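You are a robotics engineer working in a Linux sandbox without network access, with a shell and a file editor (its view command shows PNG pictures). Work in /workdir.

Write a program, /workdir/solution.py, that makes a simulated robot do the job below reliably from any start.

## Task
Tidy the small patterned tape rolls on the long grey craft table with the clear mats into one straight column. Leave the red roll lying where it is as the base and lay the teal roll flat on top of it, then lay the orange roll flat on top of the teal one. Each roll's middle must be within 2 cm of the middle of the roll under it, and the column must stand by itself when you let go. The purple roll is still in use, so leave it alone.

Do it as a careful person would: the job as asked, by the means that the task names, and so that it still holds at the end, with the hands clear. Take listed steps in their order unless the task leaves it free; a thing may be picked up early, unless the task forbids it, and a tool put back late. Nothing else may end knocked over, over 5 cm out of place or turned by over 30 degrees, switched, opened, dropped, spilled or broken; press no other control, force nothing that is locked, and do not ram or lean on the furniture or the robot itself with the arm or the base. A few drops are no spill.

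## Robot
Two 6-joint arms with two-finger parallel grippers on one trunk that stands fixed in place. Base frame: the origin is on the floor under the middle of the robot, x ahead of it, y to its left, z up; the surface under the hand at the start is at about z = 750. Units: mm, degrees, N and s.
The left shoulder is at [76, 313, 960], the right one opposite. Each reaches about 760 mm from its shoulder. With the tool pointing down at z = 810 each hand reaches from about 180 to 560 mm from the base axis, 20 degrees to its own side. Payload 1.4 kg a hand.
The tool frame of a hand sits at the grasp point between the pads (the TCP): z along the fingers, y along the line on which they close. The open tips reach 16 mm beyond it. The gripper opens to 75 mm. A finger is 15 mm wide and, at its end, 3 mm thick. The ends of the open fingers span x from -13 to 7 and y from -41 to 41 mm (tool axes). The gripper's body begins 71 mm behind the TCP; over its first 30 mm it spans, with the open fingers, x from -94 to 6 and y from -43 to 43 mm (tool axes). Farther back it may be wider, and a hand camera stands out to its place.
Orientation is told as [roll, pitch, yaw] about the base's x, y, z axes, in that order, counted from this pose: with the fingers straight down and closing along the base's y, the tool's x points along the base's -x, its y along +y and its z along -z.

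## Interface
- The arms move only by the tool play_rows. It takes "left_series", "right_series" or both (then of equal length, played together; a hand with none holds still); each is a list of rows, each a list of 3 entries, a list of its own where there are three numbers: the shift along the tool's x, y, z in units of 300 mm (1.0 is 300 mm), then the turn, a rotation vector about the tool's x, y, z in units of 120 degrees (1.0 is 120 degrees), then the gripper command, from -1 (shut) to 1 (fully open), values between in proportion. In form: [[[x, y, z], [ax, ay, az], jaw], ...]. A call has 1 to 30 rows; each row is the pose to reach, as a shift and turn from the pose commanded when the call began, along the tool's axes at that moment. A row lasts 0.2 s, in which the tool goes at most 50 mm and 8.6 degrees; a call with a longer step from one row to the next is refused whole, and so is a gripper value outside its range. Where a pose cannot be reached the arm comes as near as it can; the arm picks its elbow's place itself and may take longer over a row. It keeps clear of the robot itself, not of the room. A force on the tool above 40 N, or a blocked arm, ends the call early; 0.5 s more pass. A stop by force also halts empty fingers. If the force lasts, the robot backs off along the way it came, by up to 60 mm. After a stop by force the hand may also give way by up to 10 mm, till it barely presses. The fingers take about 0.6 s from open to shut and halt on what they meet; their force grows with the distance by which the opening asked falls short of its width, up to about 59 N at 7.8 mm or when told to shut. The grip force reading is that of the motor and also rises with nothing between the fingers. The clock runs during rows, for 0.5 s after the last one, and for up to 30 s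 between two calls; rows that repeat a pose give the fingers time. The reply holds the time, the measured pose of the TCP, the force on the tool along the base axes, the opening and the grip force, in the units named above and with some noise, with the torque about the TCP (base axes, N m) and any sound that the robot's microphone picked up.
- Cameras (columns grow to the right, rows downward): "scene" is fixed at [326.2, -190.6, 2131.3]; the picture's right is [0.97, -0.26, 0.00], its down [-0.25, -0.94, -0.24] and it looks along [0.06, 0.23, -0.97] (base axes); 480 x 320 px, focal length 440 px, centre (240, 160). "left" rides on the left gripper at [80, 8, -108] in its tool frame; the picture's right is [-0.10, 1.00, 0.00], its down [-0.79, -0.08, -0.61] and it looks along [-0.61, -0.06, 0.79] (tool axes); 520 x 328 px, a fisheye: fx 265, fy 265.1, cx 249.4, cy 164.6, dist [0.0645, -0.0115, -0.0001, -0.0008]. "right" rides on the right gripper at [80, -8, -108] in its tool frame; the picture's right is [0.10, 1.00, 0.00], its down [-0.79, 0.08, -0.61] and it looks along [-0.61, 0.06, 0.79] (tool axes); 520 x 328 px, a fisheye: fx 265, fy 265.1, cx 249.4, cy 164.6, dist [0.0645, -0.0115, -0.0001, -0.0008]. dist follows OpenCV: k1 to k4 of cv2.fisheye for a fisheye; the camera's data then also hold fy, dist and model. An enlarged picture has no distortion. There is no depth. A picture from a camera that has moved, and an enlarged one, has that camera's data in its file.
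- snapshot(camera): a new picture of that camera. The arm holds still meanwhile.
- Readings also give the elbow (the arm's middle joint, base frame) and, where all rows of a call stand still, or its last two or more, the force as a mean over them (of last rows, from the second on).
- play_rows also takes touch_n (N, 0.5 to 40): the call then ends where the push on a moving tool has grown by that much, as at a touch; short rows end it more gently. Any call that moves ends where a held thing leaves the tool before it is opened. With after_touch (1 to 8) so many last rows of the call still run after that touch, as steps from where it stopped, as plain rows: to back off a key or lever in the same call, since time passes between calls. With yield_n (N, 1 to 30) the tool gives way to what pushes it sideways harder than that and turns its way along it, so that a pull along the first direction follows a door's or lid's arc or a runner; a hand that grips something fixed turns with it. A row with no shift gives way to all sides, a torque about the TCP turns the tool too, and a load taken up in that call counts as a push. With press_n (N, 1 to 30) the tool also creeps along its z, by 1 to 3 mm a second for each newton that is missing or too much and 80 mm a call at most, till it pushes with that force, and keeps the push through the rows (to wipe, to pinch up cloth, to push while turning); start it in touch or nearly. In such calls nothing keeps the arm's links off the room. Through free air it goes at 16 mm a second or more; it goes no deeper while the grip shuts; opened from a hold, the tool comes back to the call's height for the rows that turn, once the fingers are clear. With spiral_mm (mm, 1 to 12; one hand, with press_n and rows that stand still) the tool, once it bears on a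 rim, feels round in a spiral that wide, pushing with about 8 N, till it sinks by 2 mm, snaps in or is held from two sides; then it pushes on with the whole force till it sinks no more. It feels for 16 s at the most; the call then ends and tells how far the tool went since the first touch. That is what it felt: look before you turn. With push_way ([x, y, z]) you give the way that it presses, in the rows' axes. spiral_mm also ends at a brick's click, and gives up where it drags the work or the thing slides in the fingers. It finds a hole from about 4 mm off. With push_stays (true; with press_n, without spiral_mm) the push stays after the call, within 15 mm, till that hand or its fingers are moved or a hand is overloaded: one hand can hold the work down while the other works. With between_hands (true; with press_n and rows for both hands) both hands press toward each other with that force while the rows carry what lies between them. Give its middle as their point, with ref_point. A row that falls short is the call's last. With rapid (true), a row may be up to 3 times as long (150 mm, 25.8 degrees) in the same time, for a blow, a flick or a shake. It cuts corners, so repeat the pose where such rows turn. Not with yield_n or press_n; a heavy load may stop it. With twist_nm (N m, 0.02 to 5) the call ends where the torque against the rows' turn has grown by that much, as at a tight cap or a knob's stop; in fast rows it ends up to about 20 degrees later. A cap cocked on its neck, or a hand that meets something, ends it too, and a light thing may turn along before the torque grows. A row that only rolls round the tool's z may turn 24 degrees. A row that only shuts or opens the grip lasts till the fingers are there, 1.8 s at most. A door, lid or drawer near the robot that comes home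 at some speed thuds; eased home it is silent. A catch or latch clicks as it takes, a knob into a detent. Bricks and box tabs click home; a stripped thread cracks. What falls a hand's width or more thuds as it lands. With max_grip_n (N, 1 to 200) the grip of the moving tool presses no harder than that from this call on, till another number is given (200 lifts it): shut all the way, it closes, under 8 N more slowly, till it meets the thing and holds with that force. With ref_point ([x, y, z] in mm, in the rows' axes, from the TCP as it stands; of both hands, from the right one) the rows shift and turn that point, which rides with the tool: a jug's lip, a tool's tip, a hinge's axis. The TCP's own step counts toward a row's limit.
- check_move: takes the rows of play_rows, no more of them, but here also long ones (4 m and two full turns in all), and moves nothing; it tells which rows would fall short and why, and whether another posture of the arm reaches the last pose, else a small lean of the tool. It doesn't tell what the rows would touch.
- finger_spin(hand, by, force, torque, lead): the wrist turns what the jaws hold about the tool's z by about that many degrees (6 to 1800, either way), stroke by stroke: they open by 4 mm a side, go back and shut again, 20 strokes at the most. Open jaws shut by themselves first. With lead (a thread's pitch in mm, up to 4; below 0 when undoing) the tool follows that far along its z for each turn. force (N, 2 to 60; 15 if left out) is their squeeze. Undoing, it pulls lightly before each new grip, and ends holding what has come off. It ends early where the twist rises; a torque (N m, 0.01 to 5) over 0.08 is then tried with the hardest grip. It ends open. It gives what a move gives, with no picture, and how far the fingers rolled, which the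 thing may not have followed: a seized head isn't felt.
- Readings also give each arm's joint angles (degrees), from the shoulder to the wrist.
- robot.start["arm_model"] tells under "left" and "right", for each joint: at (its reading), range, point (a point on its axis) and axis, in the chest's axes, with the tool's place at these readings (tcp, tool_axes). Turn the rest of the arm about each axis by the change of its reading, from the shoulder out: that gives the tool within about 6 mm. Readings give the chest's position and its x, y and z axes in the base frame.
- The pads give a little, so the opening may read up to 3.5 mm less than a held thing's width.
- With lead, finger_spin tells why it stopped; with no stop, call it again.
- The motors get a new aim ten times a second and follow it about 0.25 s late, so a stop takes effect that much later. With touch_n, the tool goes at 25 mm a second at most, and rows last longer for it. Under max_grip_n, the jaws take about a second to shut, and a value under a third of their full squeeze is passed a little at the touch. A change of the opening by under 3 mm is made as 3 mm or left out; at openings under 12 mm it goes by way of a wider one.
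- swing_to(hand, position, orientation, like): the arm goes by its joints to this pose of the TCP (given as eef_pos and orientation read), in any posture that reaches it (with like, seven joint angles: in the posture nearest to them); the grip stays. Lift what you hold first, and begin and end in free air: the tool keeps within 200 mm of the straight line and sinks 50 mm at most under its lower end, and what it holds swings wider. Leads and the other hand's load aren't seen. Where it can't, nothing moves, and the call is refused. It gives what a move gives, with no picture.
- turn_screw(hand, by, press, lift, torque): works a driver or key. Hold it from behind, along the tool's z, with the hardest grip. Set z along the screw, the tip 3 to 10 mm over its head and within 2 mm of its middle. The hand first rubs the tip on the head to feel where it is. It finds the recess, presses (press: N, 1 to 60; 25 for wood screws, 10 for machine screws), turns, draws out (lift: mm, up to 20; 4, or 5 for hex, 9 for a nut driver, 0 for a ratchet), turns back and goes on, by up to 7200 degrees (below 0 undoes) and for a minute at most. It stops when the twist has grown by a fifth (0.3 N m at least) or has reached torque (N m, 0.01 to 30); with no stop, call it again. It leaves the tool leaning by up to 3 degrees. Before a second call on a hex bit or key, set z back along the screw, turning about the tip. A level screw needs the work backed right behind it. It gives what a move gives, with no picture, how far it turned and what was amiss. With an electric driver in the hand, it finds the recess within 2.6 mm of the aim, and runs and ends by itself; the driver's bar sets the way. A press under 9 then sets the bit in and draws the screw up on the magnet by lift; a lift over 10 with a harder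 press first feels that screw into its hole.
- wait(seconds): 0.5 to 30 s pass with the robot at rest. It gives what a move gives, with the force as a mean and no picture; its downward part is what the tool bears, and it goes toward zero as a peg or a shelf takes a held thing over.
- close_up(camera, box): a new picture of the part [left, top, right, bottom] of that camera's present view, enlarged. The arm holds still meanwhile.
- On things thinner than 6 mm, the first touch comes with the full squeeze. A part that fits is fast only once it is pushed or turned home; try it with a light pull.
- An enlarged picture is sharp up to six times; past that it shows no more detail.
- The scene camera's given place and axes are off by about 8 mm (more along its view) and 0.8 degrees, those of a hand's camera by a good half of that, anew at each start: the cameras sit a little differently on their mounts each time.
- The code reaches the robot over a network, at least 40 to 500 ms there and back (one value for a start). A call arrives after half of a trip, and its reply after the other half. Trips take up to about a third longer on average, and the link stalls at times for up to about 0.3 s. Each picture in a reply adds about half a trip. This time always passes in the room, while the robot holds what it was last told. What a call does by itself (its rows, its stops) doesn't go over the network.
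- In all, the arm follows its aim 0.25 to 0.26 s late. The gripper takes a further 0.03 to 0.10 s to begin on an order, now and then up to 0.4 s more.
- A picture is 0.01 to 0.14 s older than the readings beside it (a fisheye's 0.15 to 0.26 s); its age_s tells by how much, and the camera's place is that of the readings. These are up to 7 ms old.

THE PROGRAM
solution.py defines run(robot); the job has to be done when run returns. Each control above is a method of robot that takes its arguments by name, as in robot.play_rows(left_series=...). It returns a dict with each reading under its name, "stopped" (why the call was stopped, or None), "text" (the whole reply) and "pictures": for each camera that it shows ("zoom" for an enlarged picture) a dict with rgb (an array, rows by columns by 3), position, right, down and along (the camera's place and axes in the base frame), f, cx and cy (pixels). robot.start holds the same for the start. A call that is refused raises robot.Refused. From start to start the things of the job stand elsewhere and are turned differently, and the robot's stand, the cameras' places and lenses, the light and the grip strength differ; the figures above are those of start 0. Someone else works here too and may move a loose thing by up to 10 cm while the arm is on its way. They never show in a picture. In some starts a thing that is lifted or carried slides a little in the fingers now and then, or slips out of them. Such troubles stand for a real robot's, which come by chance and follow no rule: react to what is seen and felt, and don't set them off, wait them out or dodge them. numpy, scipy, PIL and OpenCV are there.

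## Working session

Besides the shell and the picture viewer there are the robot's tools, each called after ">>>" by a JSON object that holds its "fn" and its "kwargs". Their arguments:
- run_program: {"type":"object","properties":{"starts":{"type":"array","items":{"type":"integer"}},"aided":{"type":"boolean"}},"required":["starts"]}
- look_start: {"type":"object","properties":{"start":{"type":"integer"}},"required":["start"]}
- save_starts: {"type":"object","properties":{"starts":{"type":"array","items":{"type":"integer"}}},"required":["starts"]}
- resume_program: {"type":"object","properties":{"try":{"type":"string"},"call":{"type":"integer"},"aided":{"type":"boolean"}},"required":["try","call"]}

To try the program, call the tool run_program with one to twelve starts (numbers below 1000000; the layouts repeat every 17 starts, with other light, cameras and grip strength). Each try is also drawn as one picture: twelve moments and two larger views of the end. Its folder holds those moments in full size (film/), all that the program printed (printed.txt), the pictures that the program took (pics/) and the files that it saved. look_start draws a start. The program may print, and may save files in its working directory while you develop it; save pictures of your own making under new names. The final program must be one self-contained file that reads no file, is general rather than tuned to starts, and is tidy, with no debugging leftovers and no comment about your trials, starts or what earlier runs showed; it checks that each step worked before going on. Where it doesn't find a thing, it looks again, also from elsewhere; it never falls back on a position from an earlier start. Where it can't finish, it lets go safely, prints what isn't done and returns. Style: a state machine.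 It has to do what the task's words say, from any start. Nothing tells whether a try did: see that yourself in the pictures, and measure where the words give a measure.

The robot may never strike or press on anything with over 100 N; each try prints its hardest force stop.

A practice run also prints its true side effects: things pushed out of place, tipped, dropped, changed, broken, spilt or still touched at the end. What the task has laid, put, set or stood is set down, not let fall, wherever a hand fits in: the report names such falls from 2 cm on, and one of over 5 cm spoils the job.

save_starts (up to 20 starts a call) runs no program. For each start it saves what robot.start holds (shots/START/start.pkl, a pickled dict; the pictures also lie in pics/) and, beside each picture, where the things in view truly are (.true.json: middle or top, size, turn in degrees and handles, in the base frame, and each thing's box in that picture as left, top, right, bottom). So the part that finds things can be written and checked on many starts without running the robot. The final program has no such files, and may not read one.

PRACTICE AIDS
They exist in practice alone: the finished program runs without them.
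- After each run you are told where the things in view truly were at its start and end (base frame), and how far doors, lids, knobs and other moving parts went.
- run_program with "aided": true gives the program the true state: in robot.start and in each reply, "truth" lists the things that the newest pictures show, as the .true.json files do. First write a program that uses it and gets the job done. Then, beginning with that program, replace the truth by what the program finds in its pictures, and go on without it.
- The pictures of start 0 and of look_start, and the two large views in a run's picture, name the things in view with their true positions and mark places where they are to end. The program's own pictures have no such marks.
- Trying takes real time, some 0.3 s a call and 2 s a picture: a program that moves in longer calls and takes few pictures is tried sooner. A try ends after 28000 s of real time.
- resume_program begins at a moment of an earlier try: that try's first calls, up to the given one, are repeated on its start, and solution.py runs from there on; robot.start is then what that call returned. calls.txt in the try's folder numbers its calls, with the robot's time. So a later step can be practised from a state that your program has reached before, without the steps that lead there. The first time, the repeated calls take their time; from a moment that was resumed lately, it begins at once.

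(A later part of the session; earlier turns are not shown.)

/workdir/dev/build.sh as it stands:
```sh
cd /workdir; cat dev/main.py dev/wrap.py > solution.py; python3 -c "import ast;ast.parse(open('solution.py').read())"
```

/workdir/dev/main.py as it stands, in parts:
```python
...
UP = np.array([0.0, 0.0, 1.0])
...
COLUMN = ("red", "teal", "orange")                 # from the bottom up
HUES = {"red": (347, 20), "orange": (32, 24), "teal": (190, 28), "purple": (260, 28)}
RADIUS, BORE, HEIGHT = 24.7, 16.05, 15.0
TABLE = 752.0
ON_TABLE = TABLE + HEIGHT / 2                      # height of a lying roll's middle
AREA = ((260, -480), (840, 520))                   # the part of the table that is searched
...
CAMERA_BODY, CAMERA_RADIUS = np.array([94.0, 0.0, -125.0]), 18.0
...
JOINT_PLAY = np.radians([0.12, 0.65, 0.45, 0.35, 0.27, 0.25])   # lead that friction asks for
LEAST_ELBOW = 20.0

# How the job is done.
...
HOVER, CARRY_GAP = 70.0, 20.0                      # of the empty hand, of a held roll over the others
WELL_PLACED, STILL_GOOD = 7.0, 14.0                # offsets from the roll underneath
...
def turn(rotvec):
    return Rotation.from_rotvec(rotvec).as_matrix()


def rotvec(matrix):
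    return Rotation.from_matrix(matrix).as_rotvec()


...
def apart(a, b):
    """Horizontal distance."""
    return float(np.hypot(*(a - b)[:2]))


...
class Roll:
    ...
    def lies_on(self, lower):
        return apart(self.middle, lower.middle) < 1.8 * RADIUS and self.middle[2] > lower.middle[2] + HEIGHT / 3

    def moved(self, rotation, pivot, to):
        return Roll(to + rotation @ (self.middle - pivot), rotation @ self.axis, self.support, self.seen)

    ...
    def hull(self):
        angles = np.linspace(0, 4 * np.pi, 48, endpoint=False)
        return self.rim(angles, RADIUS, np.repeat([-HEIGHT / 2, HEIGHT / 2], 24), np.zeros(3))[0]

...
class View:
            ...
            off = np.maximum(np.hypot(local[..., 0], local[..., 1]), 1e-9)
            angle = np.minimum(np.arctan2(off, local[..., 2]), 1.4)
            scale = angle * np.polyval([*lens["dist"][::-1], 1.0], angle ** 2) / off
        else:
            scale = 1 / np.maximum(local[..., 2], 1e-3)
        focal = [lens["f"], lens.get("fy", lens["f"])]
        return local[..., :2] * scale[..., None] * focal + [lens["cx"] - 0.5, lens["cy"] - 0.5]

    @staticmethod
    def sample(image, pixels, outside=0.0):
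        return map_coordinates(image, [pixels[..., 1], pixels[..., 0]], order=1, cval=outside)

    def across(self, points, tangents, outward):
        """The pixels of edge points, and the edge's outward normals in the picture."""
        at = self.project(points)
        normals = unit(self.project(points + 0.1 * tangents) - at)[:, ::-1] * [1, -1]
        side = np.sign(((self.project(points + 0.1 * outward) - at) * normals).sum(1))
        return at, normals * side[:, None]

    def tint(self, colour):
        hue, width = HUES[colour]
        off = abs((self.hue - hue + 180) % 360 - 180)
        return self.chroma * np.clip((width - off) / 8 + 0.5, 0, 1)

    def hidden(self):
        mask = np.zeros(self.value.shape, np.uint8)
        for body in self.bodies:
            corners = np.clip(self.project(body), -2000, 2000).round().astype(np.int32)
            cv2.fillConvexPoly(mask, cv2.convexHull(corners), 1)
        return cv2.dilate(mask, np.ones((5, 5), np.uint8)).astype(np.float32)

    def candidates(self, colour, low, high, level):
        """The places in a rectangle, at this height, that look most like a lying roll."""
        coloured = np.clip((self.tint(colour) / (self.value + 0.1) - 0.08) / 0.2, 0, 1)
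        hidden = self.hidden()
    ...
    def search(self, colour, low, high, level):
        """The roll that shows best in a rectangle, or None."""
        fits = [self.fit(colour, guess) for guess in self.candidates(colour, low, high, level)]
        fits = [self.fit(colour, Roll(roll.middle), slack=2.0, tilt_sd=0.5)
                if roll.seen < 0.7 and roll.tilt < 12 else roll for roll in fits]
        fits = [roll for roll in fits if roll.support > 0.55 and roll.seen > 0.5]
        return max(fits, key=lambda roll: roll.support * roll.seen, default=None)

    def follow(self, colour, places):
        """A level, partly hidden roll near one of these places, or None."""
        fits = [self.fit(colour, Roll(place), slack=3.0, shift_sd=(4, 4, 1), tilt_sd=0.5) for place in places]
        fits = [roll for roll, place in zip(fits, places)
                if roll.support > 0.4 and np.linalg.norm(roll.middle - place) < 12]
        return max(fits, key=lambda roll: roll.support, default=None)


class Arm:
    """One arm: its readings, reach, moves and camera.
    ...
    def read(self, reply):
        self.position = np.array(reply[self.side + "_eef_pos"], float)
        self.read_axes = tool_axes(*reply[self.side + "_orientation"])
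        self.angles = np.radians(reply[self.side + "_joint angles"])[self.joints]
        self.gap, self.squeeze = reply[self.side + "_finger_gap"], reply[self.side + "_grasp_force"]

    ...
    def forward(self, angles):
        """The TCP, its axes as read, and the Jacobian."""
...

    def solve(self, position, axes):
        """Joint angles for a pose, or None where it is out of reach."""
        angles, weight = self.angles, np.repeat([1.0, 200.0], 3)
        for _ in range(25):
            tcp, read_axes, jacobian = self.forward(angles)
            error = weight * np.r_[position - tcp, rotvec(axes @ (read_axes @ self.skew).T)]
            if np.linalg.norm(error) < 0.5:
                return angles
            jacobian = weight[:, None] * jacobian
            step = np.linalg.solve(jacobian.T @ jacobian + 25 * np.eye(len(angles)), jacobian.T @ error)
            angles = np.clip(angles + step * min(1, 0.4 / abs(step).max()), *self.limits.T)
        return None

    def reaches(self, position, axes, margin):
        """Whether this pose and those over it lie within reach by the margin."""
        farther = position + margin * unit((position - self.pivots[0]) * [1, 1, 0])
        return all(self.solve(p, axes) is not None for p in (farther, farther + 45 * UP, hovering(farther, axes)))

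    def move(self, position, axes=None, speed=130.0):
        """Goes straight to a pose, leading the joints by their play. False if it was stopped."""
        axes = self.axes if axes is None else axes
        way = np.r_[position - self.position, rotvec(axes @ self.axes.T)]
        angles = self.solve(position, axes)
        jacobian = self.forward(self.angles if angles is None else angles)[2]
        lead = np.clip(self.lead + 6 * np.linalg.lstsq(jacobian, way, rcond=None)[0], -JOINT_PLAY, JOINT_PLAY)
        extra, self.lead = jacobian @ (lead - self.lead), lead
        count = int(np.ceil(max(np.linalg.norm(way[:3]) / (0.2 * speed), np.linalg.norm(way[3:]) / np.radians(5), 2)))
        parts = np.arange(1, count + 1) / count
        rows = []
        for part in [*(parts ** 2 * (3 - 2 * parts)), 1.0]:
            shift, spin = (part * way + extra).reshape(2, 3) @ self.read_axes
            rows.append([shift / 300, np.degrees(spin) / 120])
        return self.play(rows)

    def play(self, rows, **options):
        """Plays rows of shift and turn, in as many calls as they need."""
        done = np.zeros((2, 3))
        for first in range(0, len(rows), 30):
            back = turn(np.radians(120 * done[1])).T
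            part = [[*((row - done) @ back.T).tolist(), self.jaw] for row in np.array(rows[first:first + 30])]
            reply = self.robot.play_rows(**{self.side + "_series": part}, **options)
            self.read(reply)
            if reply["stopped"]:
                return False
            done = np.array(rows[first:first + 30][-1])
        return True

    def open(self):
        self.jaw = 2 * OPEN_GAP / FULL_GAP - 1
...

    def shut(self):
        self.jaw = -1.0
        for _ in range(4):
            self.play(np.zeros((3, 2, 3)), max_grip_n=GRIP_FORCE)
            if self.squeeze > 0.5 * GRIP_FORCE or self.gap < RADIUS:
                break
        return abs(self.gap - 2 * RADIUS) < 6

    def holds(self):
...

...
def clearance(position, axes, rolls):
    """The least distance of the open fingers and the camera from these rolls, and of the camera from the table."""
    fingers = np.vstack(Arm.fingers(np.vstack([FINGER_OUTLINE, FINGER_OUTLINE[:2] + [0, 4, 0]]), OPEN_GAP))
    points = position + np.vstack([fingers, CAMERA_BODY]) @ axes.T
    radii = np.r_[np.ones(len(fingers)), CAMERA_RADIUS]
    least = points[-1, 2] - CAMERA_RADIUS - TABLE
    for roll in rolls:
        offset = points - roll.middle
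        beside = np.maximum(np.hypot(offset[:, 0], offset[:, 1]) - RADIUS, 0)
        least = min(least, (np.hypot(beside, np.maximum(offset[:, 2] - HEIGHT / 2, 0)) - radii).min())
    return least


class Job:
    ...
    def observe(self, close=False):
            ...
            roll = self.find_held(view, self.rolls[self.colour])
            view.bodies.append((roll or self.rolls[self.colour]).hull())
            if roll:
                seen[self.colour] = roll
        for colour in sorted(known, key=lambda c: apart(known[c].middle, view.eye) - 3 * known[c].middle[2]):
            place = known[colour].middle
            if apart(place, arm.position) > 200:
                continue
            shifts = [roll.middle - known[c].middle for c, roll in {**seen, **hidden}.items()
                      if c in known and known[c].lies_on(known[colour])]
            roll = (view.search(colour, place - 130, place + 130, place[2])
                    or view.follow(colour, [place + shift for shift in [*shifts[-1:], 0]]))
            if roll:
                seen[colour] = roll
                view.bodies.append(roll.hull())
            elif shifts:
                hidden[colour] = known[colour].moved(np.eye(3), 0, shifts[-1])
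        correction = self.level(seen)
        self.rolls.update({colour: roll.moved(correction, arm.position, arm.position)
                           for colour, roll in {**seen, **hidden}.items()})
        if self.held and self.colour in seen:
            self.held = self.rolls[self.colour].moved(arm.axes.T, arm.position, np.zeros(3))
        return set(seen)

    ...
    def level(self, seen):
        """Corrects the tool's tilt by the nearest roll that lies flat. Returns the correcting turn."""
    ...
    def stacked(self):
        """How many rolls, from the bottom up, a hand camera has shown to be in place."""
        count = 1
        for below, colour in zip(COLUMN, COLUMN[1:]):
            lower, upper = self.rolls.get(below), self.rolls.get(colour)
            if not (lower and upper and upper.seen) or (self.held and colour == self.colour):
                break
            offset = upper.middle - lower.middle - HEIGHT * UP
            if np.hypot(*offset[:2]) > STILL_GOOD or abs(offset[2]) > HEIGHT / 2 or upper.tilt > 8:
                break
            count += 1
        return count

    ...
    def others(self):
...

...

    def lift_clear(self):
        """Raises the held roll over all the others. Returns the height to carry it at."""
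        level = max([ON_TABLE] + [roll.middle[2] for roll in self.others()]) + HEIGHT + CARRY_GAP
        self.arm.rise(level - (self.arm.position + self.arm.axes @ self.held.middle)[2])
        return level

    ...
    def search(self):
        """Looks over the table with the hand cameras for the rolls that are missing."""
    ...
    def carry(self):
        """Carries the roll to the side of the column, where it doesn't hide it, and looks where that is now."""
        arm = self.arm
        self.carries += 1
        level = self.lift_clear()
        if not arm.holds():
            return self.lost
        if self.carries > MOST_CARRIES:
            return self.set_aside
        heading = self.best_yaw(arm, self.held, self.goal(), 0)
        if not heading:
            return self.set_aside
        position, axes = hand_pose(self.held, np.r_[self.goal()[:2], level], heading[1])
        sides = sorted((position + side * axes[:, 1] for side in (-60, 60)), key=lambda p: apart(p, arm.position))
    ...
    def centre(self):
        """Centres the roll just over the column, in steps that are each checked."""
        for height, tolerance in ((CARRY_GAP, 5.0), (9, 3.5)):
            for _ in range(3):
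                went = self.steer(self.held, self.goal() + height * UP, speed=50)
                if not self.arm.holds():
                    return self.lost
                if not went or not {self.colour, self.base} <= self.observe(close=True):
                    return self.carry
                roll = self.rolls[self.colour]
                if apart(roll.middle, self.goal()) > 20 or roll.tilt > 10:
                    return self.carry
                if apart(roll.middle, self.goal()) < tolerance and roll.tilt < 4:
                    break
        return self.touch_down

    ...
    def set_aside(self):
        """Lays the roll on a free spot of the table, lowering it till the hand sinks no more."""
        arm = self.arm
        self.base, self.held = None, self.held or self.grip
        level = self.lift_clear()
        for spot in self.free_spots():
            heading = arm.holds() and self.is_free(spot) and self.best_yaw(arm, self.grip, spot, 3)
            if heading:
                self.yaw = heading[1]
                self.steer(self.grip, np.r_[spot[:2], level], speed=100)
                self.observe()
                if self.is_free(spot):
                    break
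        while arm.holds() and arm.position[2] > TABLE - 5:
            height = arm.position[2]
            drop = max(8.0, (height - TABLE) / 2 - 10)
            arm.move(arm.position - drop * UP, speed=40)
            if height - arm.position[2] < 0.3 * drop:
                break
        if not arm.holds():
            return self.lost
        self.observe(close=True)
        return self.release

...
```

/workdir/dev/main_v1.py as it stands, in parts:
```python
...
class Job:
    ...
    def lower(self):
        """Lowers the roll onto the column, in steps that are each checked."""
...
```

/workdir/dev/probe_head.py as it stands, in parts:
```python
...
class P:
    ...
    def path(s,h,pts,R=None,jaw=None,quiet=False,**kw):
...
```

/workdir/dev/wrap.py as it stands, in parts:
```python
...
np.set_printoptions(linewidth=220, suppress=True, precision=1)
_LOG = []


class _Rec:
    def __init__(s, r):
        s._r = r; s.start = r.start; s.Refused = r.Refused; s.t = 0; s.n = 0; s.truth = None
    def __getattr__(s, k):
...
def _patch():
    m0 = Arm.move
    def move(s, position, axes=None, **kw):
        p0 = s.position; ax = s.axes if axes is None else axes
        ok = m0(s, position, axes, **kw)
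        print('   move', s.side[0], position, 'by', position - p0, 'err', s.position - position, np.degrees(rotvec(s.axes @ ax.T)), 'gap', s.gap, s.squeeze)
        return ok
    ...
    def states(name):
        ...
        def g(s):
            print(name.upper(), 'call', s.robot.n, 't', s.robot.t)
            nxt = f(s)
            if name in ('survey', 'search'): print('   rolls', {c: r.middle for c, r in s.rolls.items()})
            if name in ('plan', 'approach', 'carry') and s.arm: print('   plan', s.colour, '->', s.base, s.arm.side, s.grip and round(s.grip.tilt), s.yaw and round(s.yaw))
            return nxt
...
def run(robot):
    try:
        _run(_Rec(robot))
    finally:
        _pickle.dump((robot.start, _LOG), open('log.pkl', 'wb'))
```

```bash
cd /workdir && python3 - <<'EOF'
w=open('dev/wrap.py').read()
w=w.replace("def move(s, position, axes=None, **kw):","def move(s, position, axes=None, *a, **kw):").replace("m0(s, position, axes, **kw)","m0(s, position, axes, *a, **kw)")
# keep the reply short: full log goes to a file
w=w.replace("_LOG = []\n","""_LOG = []
import builtins as _b
_OUT = open('dev.txt', 'w')
def _p(*a): _b.print(*a, file=_OUT); _OUT.flush()
_SEQ = []
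""")
w=w.replace("print('   ","_p('   ").replace("            print(name.upper(), 'call', s.robot.n, 't', s.robot.t)","            _p(name.upper(), 'call', s.robot.n, 't', s.robot.t); _SEQ.append(name)")
w=w.replace("_p('   !!', s.n, rep['stopped'], ex)","_p('   !!', s.n, rep['stopped'], ex); _SEQ.append('[!%d %s]' % (s.n, str(rep['stopped'] or ex)[:70]))")
w=w.replace("    finally:\n","    finally:\n        print(' '.join(_SEQ))\n")
open('dev/wrap.py','w').write(w)
s=open('dev/main.py').read()
s=s.replace("    least = points[-1, 2] - CAMERA_RADIUS - TABLE\n","    least = points[-1, 2] - CAMERA_RADIUS - points[:-1, 2].min() + 5\n")
s=s.replace('''        level = max([ON_TABLE] + [roll.middle[2] for roll in self.others()]) + HEIGHT + CARRY_GAP
''','''        level = max([least] + [roll.middle[2] + HEIGHT for roll in self.others()]) + CARRY_GAP
''').replace("def lift_clear(self):","def lift_clear(self, least=ON_TABLE):")
s=s.replace('''        level = self.lift_clear()
        if not arm.holds():''','''        level = self.lift_clear(ON_TABLE + HEIGHT * COLUMN.index(self.colour))
        if not arm.holds():''')
s=s.replace('''        """Centres the roll just over the column, in steps that are each checked."""
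''','''        """Centres the roll just over the column, in steps that are each checked."""
        self.lift_clear()
''')
s=s.replace("arm.position[2] > TABLE - 5","arm.position[2] > TABLE - 10")
open('dev/main.py','w').write(s)
EOF
sh dev/build.sh; tail -75 solution.py | grep -n "print\|_p("
```

```text
5:np.set_printoptions(linewidth=220, suppress=True, precision=1)
9:def _p(*a): _b.print(*a, file=_OUT); _OUT.flush()
26:            if rep['stopped'] or ex: _p('   !!', s.n, rep['stopped'], ex); _SEQ.append('[!%d %s]' % (s.n, str(rep['stopped'] or ex)[:70]))
36:        _p('   move', s.side[0], position, 'by', position - p0, 'err', s.position - position, np.degrees(rotvec(s.axes @ ax.T)), 'gap', s.gap, s.squeeze)
42:        _p('   look', s.robot.n, 'skew', np.degrees(rotvec(s.arm.skew)), ' | '.join('%s %s t%.1f s%.2f v%.2f' % (c, r.middle, r.tilt, r.support, r.seen) for c, r in s.rolls.items() if c in seen),
44:        if s.robot.truth: _p('      true', s.robot.truth)
49:        n = len(s.mounts); f0(s, v); _p('   mount', s.mounts[n:] )
55:            _p(name.upper(), 'call', s.robot.n, 't', s.robot.t); _SEQ.append(name)
57:            if name in ('survey', 'search'): _p('   rolls', {c: r.middle for c, r in s.rolls.items()})
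58:            if name in ('plan', 'approach', 'carry') and s.arm: _p('   plan', s.colour, '->', s.base, s.arm.side, s.grip and round(s.grip.tilt), s.yaw and round(s.yaw))
74:        print(' '.join(_SEQ))
```

>>> {"fn": "run_program", "kwargs": {"starts": [0,2,6,4], "aided": true}}

```text
start 0: the program ran to its end; ended at 102 s after 68 calls; force stops 0; side effects: none; picture: runs/009_start0/film.png
truly, at the start (base frame, mm): washi tape middle [522.0, 330.0, 759.0], turned 145.0 degrees; washi tape middle [540.0, 50.0, 759.0], turned -90.0 degrees; washi tape middle [436.0, -209.0, 759.0], turned -2.0 degrees; washi tape middle [750.0, 175.0, 759.0], turned -64.0 degrees; craft mat middle [552.0, 55.0, 751.0], turned -91.0 degrees; paint bottle middle [779.0, -279.0, 817.0], turned 128.0 degrees; paint bottle middle [771.0, -317.0, 817.0], turned 87.0 degrees; paint bottle middle [799.0, -246.0, 817.0], turned 159.0 degrees
truly, at the end (base frame, mm): washi tape middle [541.0, 50.0, 774.0], turned 113.0 degrees; washi tape middle [540.0, 50.0, 759.0], turned -90.0 degrees; washi tape middle [544.0, 54.0, 789.0], turned 21.0 degrees; washi tape middle [750.0, 175.0, 759.0], turned -64.0 degrees; craft mat middle [532.0, -772.0, 751.0], turned -91.0 degrees
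Done: teal lies on red and orange on teal.
survey plan approach descend take carry centre touch_down release inspect survey plan approach descend take carry centre touch_down release inspect survey plan finish

start 2: the program ran to its end; ended at 367 s after 218 calls; force stops 0; side effects: none; picture: runs/009_start2/film.png
truly, at the start (base frame, mm): washi tape middle [466.0, 88.0, 759.0], turned 33.0 degrees; washi tape middle [590.0, 0.0, 759.0], turned -90.0 degrees; washi tape middle [441.0, -242.0, 759.0], turned -179.0 degrees; washi tape middle [666.0, 113.0, 759.0], turned -148.0 degrees; craft mat middle [602.0, 5.0, 751.0], turned -91.0 degrees
truly, at the end (base frame, mm): washi tape middle [467.0, 92.0, 759.0], turned 37.0 degrees; washi tape middle [590.0, 0.0, 759.0], turned -90.0 degrees; washi tape middle [441.0, -242.0, 759.0], turned -179.0 degrees; washi tape middle [666.0, 113.0, 759.0], turned -148.0 degrees
Not done: teal and orange not stacked, because too many attempts failed.
survey plan approach descend take back_off plan approach descend take back_off plan approach descend take back_off plan approach descend take back_off plan approach descend take back_off plan approach descend take back_off plan approach descend take back_off plan approach descend take back_off plan approach descend take back_off plan approach descend take back_off plan approach descend take back_off plan approach descend back_off plan approach descend take back_off plan approach descend take back_off plan approach descend take back_off plan approach descend take back_off plan finish

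start 6: the program ran to its end; ended at 306 s after 214 calls; force stops 0; side effects: none; picture: runs/009_start6/film.png
truly, at the start (base frame, mm): washi tape middle [385.0, 149.0, 759.0], turned 90.0 degrees; washi tape middle [540.0, -50.0, 759.0], turned -90.0 degrees; washi tape middle [472.0, -76.0, 759.0], turned -89.0 degrees; washi tape middle [673.0, 90.0, 759.0], turned 111.0 degrees; craft mat middle [552.0, -45.0, 751.0], turned -91.0 degrees
truly, at the end (base frame, mm): washi tape middle [542.0, -49.0, 774.0], turned 62.0 degrees; washi tape middle [540.0, -50.0, 759.0], turned -90.0 degrees; washi tape middle [473.0, -77.0, 759.0], turned -90.0 degrees; washi tape middle [673.0, 90.0, 759.0], turned 111.0 degrees
Not done: teal and orange not stacked, because too many attempts failed.
survey plan approach descend take carry centre touch_down release inspect survey plan approach descend take back_off plan approach descend take back_off plan approach descend take back_off plan approach descend take back_off plan approach descend take back_off plan approach descend take back_off plan approach descend take back_off plan approach descend take back_off plan approach descend take back_off plan approach descend take back_off plan approach descend take back_off plan approach descend take back_off plan approach descend take back_off plan approach descend take back_off plan approach descend take back_off plan finish

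start 4: the program ran to its end; ended at 233 s after 215 calls; force stops 0; side effects: none; picture: runs/009_start4/film.png
truly, at the start (base frame, mm): washi tape middle [512.0, 76.0, 759.0], turned -48.0 degrees; washi tape middle [490.0, 0.0, 759.0], turned -90.0 degrees; washi tape middle [483.0, -230.0, 759.0], turned 12.0 degrees; washi tape middle [679.0, -77.0, 759.0], turned 7.0 degrees; craft mat middle [502.0, 5.0, 751.0], turned -91.0 degrees; paint bottle middle [729.0, -329.0, 817.0], turned 128.0 degrees; paint bottle middle [721.0, -367.0, 817.0], turned 87.0 degrees; paint bottle middle [749.0, -296.0, 817.0], turned 159.0 degrees; paint bottle middle [725.0, -407.0, 817.0], turned -4.0 degrees; paint bottle middle [763.0, -343.0, 817.0], turned 88.0 degrees
truly, at the end (base frame, mm): washi tape middle [490.0, -1.0, 774.0], turned -55.0 degrees; washi tape middle [490.0, 0.0, 759.0], turned -90.0 degrees; washi tape middle [480.0, -225.0, 759.0], turned 8.0 degrees; washi tape middle [679.0, -77.0, 759.0], turned 7.0 degrees
Not done: orange not stacked, because too many attempts failed.
survey plan approach descend take carry centre touch_down release inspect survey plan approach descend take back_off plan approach descend take back_off plan approach descend take back_off plan approach descend take back_off plan approach descend take back_off plan approach descend take back_off plan approach descend take back_off plan approach descend take back_off plan approach descend take back_off plan approach descend take back_off plan approach descend take back_off plan approach descend take back_off plan approach descend take back_off plan approach descend take back_off plan approach descend take back_off plan finish
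```

```bash
cd /workdir && grep -v true runs/009_start2/dev.txt | sed -n 1,50p; python3 - <<'EOF'
import pickle
for r in ('009_start2','009_start6','009_start4','009_start0'):
    st,log=pickle.load(open(f'/workdir/runs/{r}/log.pkl','rb'))
    print(r); n=0
    for i,(k,kw,rep) in enumerate(log):
        if 'max_grip_n' in kw and n<10:
            s='left' if 'left_series' in kw else 'right'; n+=1
            print('  ',i+1,s,rep['t'],rep[s+'_finger_gap'],rep[s+'_grasp_force'],rep['stopped'], log[i+1][0])
EOF
```

```text
SURVEY call 0 t 0
   move l [290. 450. 930.] by [-57.5 -44.8   4.8] err [ 0.2  0.2 -0.7] [ 0.4 -0.2 -0.3] gap 75.0 0.2
   move r [ 290. -450.  930.] by [ -12.5 -310.9  -66.8] err [ 2.1 -1.1  1.5] [-0.2 -0.   0.2] gap 75.0 0.0
   rolls {'red': array([587.5,  17.1, 759.5]), 'orange': array([ 439.2, -224.7,  759.5]), 'teal': array([463. , 104.6, 759.5]), 'purple': array([663.3, 130.1, 759.5])}
PLAN call 7 t 5.6
   plan teal -> red left 35 -26
APPROACH call 7 t 5.6
   move l [435.6 117.9 841.6] by [ 145.9 -332.4  -87.6] err [ 2.1 -0.1  1.1] [0.1 0.1 0.1] gap 68.0 0.0
   mount [array([ 0.7, -0.5,  6.9])]
   look 10 skew [ 2.4 -4.4 -1.7] red [596.6  -8.6 746. ] t2.0 s0.87 v1.00 | teal [473.8  90.1 746.9] t0.0 s0.89 v1.00 
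   plan teal -> red left 40 -27
DESCEND call 10 t 13.8
   move l [468.   93.  803.4] by [ 30.3 -24.8 -39.3] err [1.  0.1 1.5] [0.2 0.  0.2] gap 68.0 0.1
   mount [array([ 0.7, -0.7,  6.8])]
   look 12 skew [ 2.9 -4.8 -2.1] red [598.6  -7.5 748.5] t0.8 s0.83 v1.00 | teal [474.3  92.4 748.6] t0.0 s0.87 v1.00 | purple [649.5 107.8 756.3] t0.8 s0.71 v0.56 
   move l [468.6  95.4 784.1] by [ -0.4   2.3 -20.8] err [-0.5 -0.4 -0.9] [-0.  -0.1 -0.2] gap 68.0 0.1
   mount [array([ 0.8, -0.7,  6.8])]
   look 14 skew [ 2.8 -4.6 -2. ] red [600.1  -6.6 748.2] t0.7 s0.84 v1.00 | teal [474.6  93.6 748.6] t0.0 s0.89 v1.00 | purple [648.6 109.8 755.9] t0.2 s0.69 v0.26 
   move l [468.9  96.6 760.1] by [  0.8   1.6 -23.1] err [-1.2 -0.3 -0.8] [ 0.2  0.1 -0. ] gap 68.0 0.1
   look 16 skew [ 2.7 -4.2 -1.9] red [598.7  -5.2 748. ] t0.6 s0.59 v1.00 | teal [475.1  93.8 748.7] t0.0 s0.88 v1.00 
TAKE call 16 t 20.8
BACK_OFF call 18 t 26.1
   move l [470.1 103.  804.6] by [ 0.  0. 45.] err [ 1.4 -2.8  0.4] [-0.6 -0.2 -0.4] gap 68.0 0.1
PLAN call 19 t 27.9
   plan teal -> red right 35 43
APPROACH call 19 t 27.9
   move l [290. 450. 930.] by [-181.5  349.8  125. ] err [ 0.5 -0.9 -4.6] [-1.2  0.4 -0.1] gap 68.0 0.0
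   move r [453.   72.9 830.8] by [ 161.1  524.5 -100.4] err [-0.6 -3.1  3.6] [-0.1 -0.5 -0.6] gap 68.0 0.1
   mount [array([ 2.9,  4.6, -2.9])]
   look 23 skew [ 0.5 -3.  -0.3] red [599.5   2.  754. ] t0.9 s0.96 v1.00 | teal [470.6  88.2 753. ] t0.0 s0.90 v1.00 
   plan teal -> red right 40 43
DESCEND call 23 t 39.5
   move r [466.   84.2 809.7] by [ 13.6  14.4 -24.7] err [-0.8 -0.2  0.2] [-0.1  0.2 -0.1] gap 68.0 0.0
   mount [array([ 2.7,  4.4, -2.6])]
   look 25 skew [ 0.4 -2.4 -0.2] teal [469.5  87.2 753.6] t0.0 s0.80 v1.00 | purple [668.8 115.8 755.4] t0.5 s0.82 v0.57 
   move r [464.8  82.8 789.2] by [ -0.4  -1.2 -20.7] err [ 0.   0.6 -1.7] [-0.3 -0.3  0.4] gap 68.0 0.0
   mount [array([ 2.6,  4.2, -3. ])]
   look 27 skew [ 0.4 -2.2 -0.3] teal [471.2  85.9 753.3] t0.0 s0.80 v1.00 
   move r [466.5  81.5 764.9] by [  1.7  -1.9 -22.6] err [-1.3  0.6  0.2] [-0.1  0.1  0.1] gap 68.0 0.1
   look 29 skew [ 0.4 -2.1 -0.3] teal [471.4  86.  753.7] t0.0 s0.84 v1.00 
TAKE call 29 t 45.9
BACK_OFF call 31 t 50.7
   move r [465.3  81.9 810. ] by [ 0.  0. 45.] err [ 1.2  0.6 -1.2] [0.1 0.1 0.1] gap 67.8 0.1
PLAN call 32 t 52.5
   plan teal -> red left 40 -27
APPROACH call 32 t 52.5
   move r [ 290. -450.  930.] by [-176.5 -532.5  121.2] err [-0.8  1.1 -4.5] [ 1.2  0.1 -0.2] gap 67.8 0.0
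   move l [443.5 100.5 835.3] by [ 152.4 -349.3  -90.9] err [-2.5 -0.8  2.1] [-0.7  0.3 -0.1] gap 68.0 0.1
   look 36 skew [ 2.4 -4.2 -1.7] red [599.7  -8.4 745.1] t1.9 s0.89 v1.00 | teal [473.8  91.  746.8] t0.0 s0.90 v1.00 
   plan teal -> red left 40 -27
009_start2
   17 left 24.6 43.0 20.7 None play_rows
   30 right 49.2 42.8 21.1 None play_rows
   43 left 73.6 42.8 25.8 None play_rows
   55 left 90.2 42.8 21.2 None play_rows
   68 right 114.4 42.8 21.1 None play_rows
   81 left 139.0 42.7 26.3 None play_rows
   93 left 155.7 42.8 21.3 None play_rows
   106 right 180.8 42.8 21.2 None play_rows
   121 left 207.9 42.8 26.1 None play_rows
   134 right 232.3 42.8 25.5 None play_rows
009_start6
   17 right 25.6 49.0 21.1 None close_up
   43 right 65.4 42.9 21.7 None play_rows
   55 right 82.5 42.6 26.1 None play_rows
   67 right 99.2 42.9 20.9 None play_rows
   79 right 116.2 42.9 22.0 None play_rows
   91 right 132.9 42.9 21.8 None play_rows
   103 right 149.6 42.9 20.5 None play_rows
   115 right 166.6 42.9 21.1 None play_rows
   127 right 183.2 42.9 20.9 None play_rows
   139 right 200.1 42.9 21.0 None play_rows
009_start4
   17 left 18.6 48.3 25.2 None close_up
   44 right 49.1 42.9 25.1 None play_rows
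   56 right 61.9 42.9 22.7 None play_rows
   68 right 74.5 42.6 22.6 None play_rows
   80 right 87.4 42.6 23.0 None play_rows
   92 right 100.1 42.9 23.1 None play_rows
   104 right 112.7 42.6 24.9 None play_rows
   116 right 125.4 42.9 22.8 None play_rows
   128 right 137.9 42.6 22.5 None play_rows
   140 right 150.8 42.9 23.5 None play_rows
009_start0
   17 left 23.2 48.6 22.3 None close_up
   42 right 62.2 48.4 20.3 None close_up
```

```bash
cd /workdir && grep -v "true\|mount" runs/009_start6/dev.txt | cut -c1-260 | sed -n 17,75p; grep -v "true\|mount" runs/009_start6/dev.txt | cut -c1-260 | tail -22
```

```text
   look 16 skew [ 1.2  2.2 -0.5] teal [381.1 157.2 763.5] t0.0 s0.90 v1.00 
TAKE call 16 t 22.7
   look 18 skew [ 1.2  2.2 -0.5] teal [379.5 157.6 764.2] t0.3 s0.85 v0.83 HELD [ 3.4  0.4 11.2] [-23.8  -0.8 -52.1]
CARRY call 18 t 25.6
   move r [378.8 156.2 806.2] by [ 0.   0.  30.3] err [ 0.4 -0.7 -2.2] [-0.2  0.2 -0. ] gap 49.0 21.3
   move r [506.1  -4.8 805.4] by [ 126.9 -160.3    1.4] err [ -4.8  -0.6 -10.3] [-0.2  1.3  0. ] gap 49.0 21.5
   look 21 skew [ 0.7  2.2 -0.3] red [542. -46. 760.] t0.0 s0.88 v0.89 | orange [469.8 -71.  762.1] t1.2 s0.91 v0.75 | teal [502.1  -4.7 783.5] t1.7 s0.87 v0.81 | purple [692.5 101.2 756.8] t1.5 s0.90 v1.00 HELD [ 3.6  0.2 11. ] [-24.1  -0.5 -52. ]
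   plan teal -> red right 25 28
CENTRE call 21 t 30.8
   move r [501.3  -5.4 808.7] by [ 0.   0.  13.6] err [3.6 1.9 8.5] [ 0.7 -1.  -0.1] gap 49.0 20.8
   move r [541.  -46.8 806.6] by [ 36.1 -43.3 -10.6] err [-0.8  1.7  4.3] [ 0.2 -0.4 -0.2] gap 49.0 20.5
   look 24 skew [ 0.7  2.2 -0.3] red [540.  -45.3 761.6] t0.1 s0.80 v0.68 | orange [470.3 -70.6 762.3] t0.1 s0.97 v0.54 | teal [541.3 -43.8 799.8] t1.3 s0.88 v0.83 HELD [ 3.3  0.6 10.8] [-23.8  -0.9 -52.1]
   move r [538.9 -46.6 796.7] by [ -1.3  -1.5 -14.2] err [-1.3 -0.5 -2.5] [-0.1  0.4  0.3] gap 49.0 21.1
   look 26 skew [ 1.1  1.3 -0.5] red [540.4 -45.5 761.8] t0.9 s0.65 v0.33 | orange [471.2 -70.6 760.7] t0.0 s0.92 v0.74 | teal [539.  -46.  782.5] t1.3 s0.87 v0.83 HELD [ 3.5  0.4 11.3] [-23.7  -0.9 -52.1]
TOUCH_DOWN call 26 t 37.0
   move r [539.  -46.6 787. ] by [ 1.4  0.5 -7.2] err [1.6 0.7 2.7] [ 0.4 -0.4 -0. ] gap 49.0 20.6
   look 28 skew [ 1.   1.2 -0.5] red [540.1 -45.6 761.9] t0.1 s0.64 v0.32 | orange [471.2 -70.4 760.8] t0.0 s0.95 v0.72 | teal [542.  -44.8 778. ] t1.8 s0.87 v0.83 HELD [ 3.5  0.3 11.3] [-23.8  -0.9 -52.1]
RELEASE call 28 t 39.1
   move r [540.7 -46.  829.6] by [ 0.  0. 40.] err [-0.9 -0.4 -2.1] [-0.1  0.2  0.1] gap 67.9 0.0
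INSPECT call 30 t 43.2
   look 31 skew [ 1.1  1.7 -0.5] red [540.4 -45.1 762.2] t0.5 s0.64 v0.30 | orange [471.5 -70.  761.3] t0.5 s0.98 v0.46 | teal [542.2 -44.3 777.2] t0.0 s0.90 v1.00 
SURVEY call 31 t 43.2
   move r [ 290. -450.  930.] by [-249.8 -403.6  102.5] err [ 0.1  0.4 -5.2] [ 1.4  0.5 -0. ] gap 67.9 0.1
   rolls {'red': array([540.4, -45.1, 762.2]), 'orange': array([471.5, -70. , 761.3]), 'teal': array([542.2, -44.3, 777.2]), 'purple': array([692.5, 101.2, 756.8])}
PLAN call 33 t 48.6
   plan orange -> teal right 20 29
APPROACH call 33 t 48.6
   move r [447.9 -83.2 844.4] by [157.8 366.6 -80.6] err [ 2.7 -0.6  7.1] [ 0.4 -1.  -0.3] gap 67.9 0.0
   look 36 skew [ 0.8  1.7 -0.4] red [542.5 -43.1 757.8] t0.3 s0.77 v0.30 | orange [471.7 -69.7 759. ] t0.0 s0.98 v1.00 | teal [545.1 -42.3 772.8] t1.3 s0.91 v1.00 
   plan orange -> teal right 20 29
DESCEND call 36 t 55.1
   move r [469.7 -70.9 817. ] by [ 19.1  12.9 -34.5] err [ 0.1 -1.7  0.6] [-0.3  0.  -0.2] gap 67.9 0.1
   look 38 skew [ 1.   1.6 -0.5] red [540.7 -44.2 760.1] t0.3 s0.69 v0.32 | orange [470.8 -69.8 760.3] t0.0 s0.87 v1.00 | teal [542.7 -43.1 775.1] t0.3 s0.91 v1.00 
   move r [468.7 -70.8 797.3] by [ -1.1   1.8 -20.3] err [-0.9  1.1  0.2] [ 0.2 -0.2  0.1] gap 67.9 0.2
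   look 40 skew [ 1.1  1.7 -0.5] red [540.1 -44.5 760.4] t0.1 s0.65 v0.33 | orange [470.2 -69.9 760.6] t0.0 s0.91 v1.00 | teal [542.1 -43.3 775.6] t0.3 s0.92 v1.00 
   move r [468.1 -70.9 773.6] by [  0.3  -1.2 -23.9] err [-0.   0.4 -0.9] [0.  0.1 0.1] gap 67.9 0.0
   look 42 skew [ 0.9  2.2 -0.4] red [540.4 -45.6 759.8] t0.6 s0.56 v0.24 | orange [471.  -70.5 760.4] t0.0 s0.92 v1.00 | teal [542.9 -44.2 775.1] t0.1 s0.90 v1.00 
TAKE call 42 t 62.0
BACK_OFF call 44 t 67.3
   move r [468.6 -70.7 817.6] by [ 0.  0. 45.] err [ 0.1 -0.1 -1.9] [-0.1  0.2  0. ] gap 67.9 0.0
PLAN call 45 t 69.1
   plan orange -> teal right 20 29
APPROACH call 45 t 69.1
   move r [447.4 -83.7 843.5] by [-21.3 -13.   27.7] err [ 0.1  1.1 -1.1] [-0.2  0.   0.1] gap 67.9 0.0
   look 48 skew [ 0.9  1.7 -0.4] red [541.6 -46.6 760.7] t0.6 s0.77 v0.30 | orange [472.  -70.2 759.8] t0.0 s0.94 v1.00 | teal [546.2 -44.5 773.8] t1.4 s0.91 v1.00 
   plan orange -> teal right 20 29
DESCEND call 48 t 72.1
   move r [470.1 -71.2 817.8] by [ 22.6  11.4 -24.6] err [2.4 1.3 3.6] [ 0.3 -0.6  0. ] gap 67.9 0.1
   look 50 skew [ 1.   1.6 -0.5] red [540.  -48.4 762.2] t0.2 s0.69 v0.32 | orange [471.3 -70.8 760.4] t0.0 s0.86 v1.00 | teal [543.9 -45.9 775.3] t0.3 s0.91 v1.00 
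   move r [469.2 -71.9 797.5] by [ -3.3  -2.  -23.9] err [-3.4 -1.7 -0.7] [-0.2  0.4  0. ] gap 67.9 0.0
   look 52 skew [ 1.   1.7 -0.5] red [539.2 -48.4 762.1] t0.2 s0.63 v0.33 | orange [470.9 -70.5 760.5] t0.0 s0.89 v1.00 | teal [543.6 -45.6 775.4] t0.3 s0.90 v1.00 
   move r [469.  -71.5 773.5] by [  3.2   2.1 -23.3] err [-1.1  0.8 -0.2] [0.1 0.3 0.2] gap 67.9 0.0
   look 54 skew [ 0.9  2.2 -0.4] red [538.5 -47.5 761.3] t0.5 s0.57 v0.27 | orange [470.8 -69.3 760.3] t0.0 s0.85 v1.00 | teal [543.  -44.7 775.1] t0.2 s0.90 v1.00 
TAKE call 54 t 78.8
BACK_OFF call 56 t 84.1
   move r [468.9 -69.8 817.9] by [ 0.  0. 45.] err [-1.2 -0.7 -2.3] [-0.1  0.2  0.1] gap 67.6 0.0
PLAN call 57 t 85.8
   plan orange -> teal right 20 29
APPROACH call 57 t 85.8
BACK_OFF call 200 t 283.3
   move r [468.4 -71.5 817.5] by [ 0.  0. 45.] err [0.2 0.6 0.1] [-0.2  0.4  0.1] gap 67.9 0.1
PLAN call 201 t 285.0
   plan orange -> teal right 20 29
APPROACH call 201 t 285.0
   move r [447.7 -84.5 843.4] by [-21.  -13.7  25.7] err [-1.3 -0.7 -1.4] [ 0.  -0.1 -0.2] gap 67.9 0.0
   look 204 skew [ 0.7  1.7 -0.4] red [550.6 -39.8 751.6] t0.5 s0.85 v0.30 | orange [472.9 -72.  759.8] t0.0 s0.96 v1.00 | teal [545.9 -44.  773.7] t1.3 s0.91 v1.00 
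   plan orange -> teal right 20 29
DESCEND call 204 t 288.1
   move r [471.  -73.1 817.8] by [ 24.6  12.1 -24.2] err [2.2 1.4 1.8] [ 0.2 -0.5  0.5] gap 67.9 0.0
   look 206 skew [ 1.   1.6 -0.5] red [550.3 -40.8 751.7] t0.3 s0.76 v0.31 | orange [472.3 -73.  760.4] t0.0 s0.86 v1.00 | teal [544.  -45.8 775.2] t0.2 s0.89 v1.00 
   move r [470.2 -74.1 797.4] by [ -3.   -2.4 -22.2] err [-1.6 -0.4  0.2] [-0.1  0.3 -0.1] gap 67.9 0.1
   look 208 skew [ 1.   1.7 -0.5] red [551.2 -40.1 751.8] t0.1 s0.74 v0.32 | orange [472.  -73.  760.2] t0.0 s0.88 v1.00 | teal [543.7 -45.8 775.1] t0.3 s0.89 v1.00 
   move r [470.  -74.1 773.2] by [  1.4   0.4 -24.4] err [-0.4 -0.3 -0.6] [ 0.  -0.  -0.1] gap 67.9 0.1
   look 210 skew [ 0.9  2.1 -0.4] red [551.6 -39.1 751.9] t0.4 s0.65 v0.23 | orange [472.  -72.5 760.4] t0.0 s0.83 v1.00 | teal [543.5 -45.5 775.2] t0.1 s0.91 v1.00 
TAKE call 210 t 295.1
BACK_OFF call 212 t 300.1
   move r [468.6 -71.3 817.4] by [ 0.  0. 45.] err [ 0.9 -0.4 -1. ] [-0.4  0.2 -0. ] gap 67.9 0.1
PLAN call 213 t 301.8
   plan orange -> teal right 20 29
FINISH call 213 t 301.8
   move r [ 290. -450.  930.] by [-179.5 -378.3  113.6] err [-0.5  0.8 -5.7] [ 1.5 -0.1 -0.5] gap 67.9 0.1
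```

```bash
cd /workdir && cat > dev/fric2.py <<'EOF'
import sys; sys.path.insert(0,'dev')
from main import *
import pickle, glob
from scipy.optimize import least_squares
np.set_printoptions(linewidth=200,suppress=True,precision=2)
class Fake:
    def __init__(s,st): s.start=st
def ik(a,p,R,q):
    w=np.repeat([1.,200.],3)
    for _ in range(20):
        t,A,J=a.forward(q); e=w*np.r_[p-t,rotvec(R@A.T)]
        if np.linalg.norm(e)<0.02: break
        J=w[:,None]*J; q=q+np.linalg.solve(J.T@J+np.eye(6),J.T@e)
    return q
D=[]
for r in sys.argv[1:]:
    st,log=pickle.load(open(f'{r}/log.pkl','rb'))
    for side in ('left','right'):
        a=Arm(Fake(st),side); p,R=a.position.copy(),a.read_axes.copy(); q=ik(a,p,R,a.angles); seq=[]
        for k,kw,rep in log[:110]:
            if k!='play_rows' or side+'_series' not in kw: continue
            if rep['stopped']: break
            qs=[]
            for sh,ro,j in kw[side+'_series']:
                P,A=p+R@np.array(sh)*300,R@turn(np.radians(120*np.array(ro))); q=ik(a,P,A,q); qs.append(q)
            p,R=P,A; a.read(rep); m=ik(a,a.position,a.read_axes,q)
            seq.append((np.degrees(qs),np.degrees(m),a.forward(m)[2],a.position.copy(),j))
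        if len(seq)>8: D.append((r,side,seq))
pickle.dump(D,open('/tmp/D.pkl','wb'))
def sim(seq,j,play,soft=0):
    x=seq[0][0][0][j]; out=[]
    for qs,m,J,pos,jaw in seq:
        for q in qs[:,j]: x=np.clip(x,q-play,q+play)
        out.append(m[j]-x)
    return np.array(out)[1:]
for r,side,seq in D:
    best=[];res=[]
    for j in range(6):
        ps=np.arange(0,1.5,0.02); s=[sim(seq,j,p).std() for p in ps]; best.append(ps[np.argmin(s)]); res.append(min(s))
    print(r,side,len(seq),'play',np.array(best),'res',np.array(res))
EOF
python3 dev/fric2.py runs/009_start* runs/007_start*
```

```text
runs/009_start0 left 15 play [0.1  0.68 0.48 0.42 0.38 0.3 ] res [0.07 0.19 0.28 0.18 0.19 0.11]
runs/009_start0 right 21 play [0.26 0.92 0.46 0.36 0.5  0.24] res [0.08 0.3  0.34 0.33 0.15 0.16]
runs/009_start2 left 45 play [0.18 0.7  0.26 0.4  0.3  0.26] res [0.14 0.14 0.21 0.36 0.21 0.14]
runs/009_start2 right 28 play [0.22 0.78 0.28 0.22 0.74 0.04] res [0.15 0.25 0.22 0.19 0.27 0.14]
runs/009_start4 left 16 play [0.1  0.76 0.38 0.24 0.28 0.28] res [0.1  0.15 0.14 0.13 0.1  0.13]
runs/009_start4 right 52 play [0.18 0.74 0.34 0.26 0.22 0.22] res [0.14 0.17 0.19 0.22 0.26 0.17]
runs/009_start6 right 67 play [0.06 0.72 0.36 0.36 0.18 0.14] res [0.12 0.17 0.26 0.26 0.18 0.17]
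runs/007_start0 left 12 play [0.16 0.72 0.42 0.3  0.26 0.22] res [0.07 0.18 0.15 0.15 0.18 0.07]
runs/007_start12 left 36 play [0.18 0.7  0.52 0.28 0.42 0.32] res [0.13 0.38 0.55 0.43 0.16 0.18]
```

```bash
cd /workdir && python3 - <<'EOF'
s=open('dev/main.py').read()
a=s.index("        angles = self.solve(position, axes)\n        jacobian = self.forward(self.angles if")
b=s.index("    def play(self, rows")
s=s[:a]+'''        count = int(np.ceil(max(np.linalg.norm(way[:3]) / (0.2 * speed), np.linalg.norm(way[3:]) / np.radians(4.4), 2)))
        parts = (1 - np.cos(np.linspace(0, np.pi, count + 1))) / 2
        angles, rows = self.angles, []
        jacobian = self.forward(angles)[2]
        led = jacobian @ self.lead
        for part, step in zip(parts[1:], np.diff(parts)):
            change = self.joint_step(jacobian, step * way)
            angles = angles + change
            jacobian = self.forward(angles)[2]
            self.lead = np.clip(self.lead + np.clip(6 * change, -JOINT_PLAY, JOINT_PLAY), -JOINT_PLAY, JOINT_PLAY)
            shift, spin = (part * way + jacobian @ self.lead - led).reshape(2, 3) @ self.read_axes
            rows.append([shift / 300, np.degrees(spin) / 120])
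        return self.play(rows + rows[-1:])

'''+s[b:]
s=s.replace("def move(self, position, axes=None, speed=130.0):","def move(self, position, axes=None, speed=120.0):")
a=s.index("    def solve(self, position, axes):")
b=s.index("    def reaches(")
s=s[:a]+'''    @staticmethod
    def joint_step(jacobian, motion):
        """The change of the joints that gives this shift and turn of the TCP, slightly damped."""
        jacobian = POSE_WEIGHTS[:, None] * jacobian
        return np.linalg.solve(jacobian.T @ jacobian + 25 * np.eye(6), jacobian.T @ (POSE_WEIGHTS * motion))

    def solve(self, position, axes):
        """Joint angles for a pose, or None where it is out of reach."""
        angles = self.angles
        for _ in range(25):
            tcp, read_axes, jacobian = self.forward(angles)
            error = np.r_[position - tcp, rotvec(axes @ (read_axes @ self.skew).T)]
            if np.linalg.norm(POSE_WEIGHTS * error) < 0.5:
                return angles
            step = self.joint_step(jacobian, error)
            angles = np.clip(angles + step * min(1, 0.4 / abs(step).max()), *self.limits.T)
        return None

'''+s[b:]
s=s.replace("LEAST_ELBOW = 20.0\n","POSE_WEIGHTS = np.repeat([1.0, 200.0], 3)          # a radian counts as 200 mm\nLEAST_ELBOW = 20.0\n")
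s=s.replace("        return abs(self.gap - 2 * RADIUS) < 6\n","        return GRIP_WIDTHS[0] < self.gap < GRIP_WIDTHS[1]\n")
s=s.replace("RADIUS, BORE, HEIGHT = 24.7, 16.05, 15.0\n","RADIUS, BORE, HEIGHT = 24.7, 16.05, 15.0\nGRIP_WIDTHS = (38.0, 55.0)                         # what the fingers may read across a roll\n")
old=s[s.index("            shifts = [roll.middle - known[c].middle for c"):s.index("        correction = self.level(seen)")]
new='''            guesses = [place]
            for upper, roll in {**seen, **hidden}.items():
                if upper in known and known[upper].lies_on(known[colour]):
                    under = np.r_[place[:2], roll.middle[2] - HEIGHT] if roll.tilt < 8 else place
                    guesses = [under + (roll.middle - known[upper].middle) * [1, 1, 0], under]
            roll = view.search(colour, place - 130, place + 130, place[2]) or view.follow(colour, guesses)
            if roll:
                seen[colour] = roll
                view.bodies.append(roll.hull())
            elif len(guesses) > 1:
                hidden[colour] = known[colour].moved(np.eye(3), place, guesses[0])
'''
s=s.replace(old,new)
s=s.replace('''            offset = upper.middle - lower.middle - HEIGHT * UP
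            if np.hypot(*offset[:2]) > STILL_GOOD or abs(offset[2]) > HEIGHT / 2 or upper.tilt > 8:
''','''            if not upper.lies_on(lower) or apart(upper.middle, lower.middle) > STILL_GOOD or upper.tilt > 8:
''')
open('dev/main.py','w').write(s)
EOF
sh dev/build.sh
```

```text
(no output)
```

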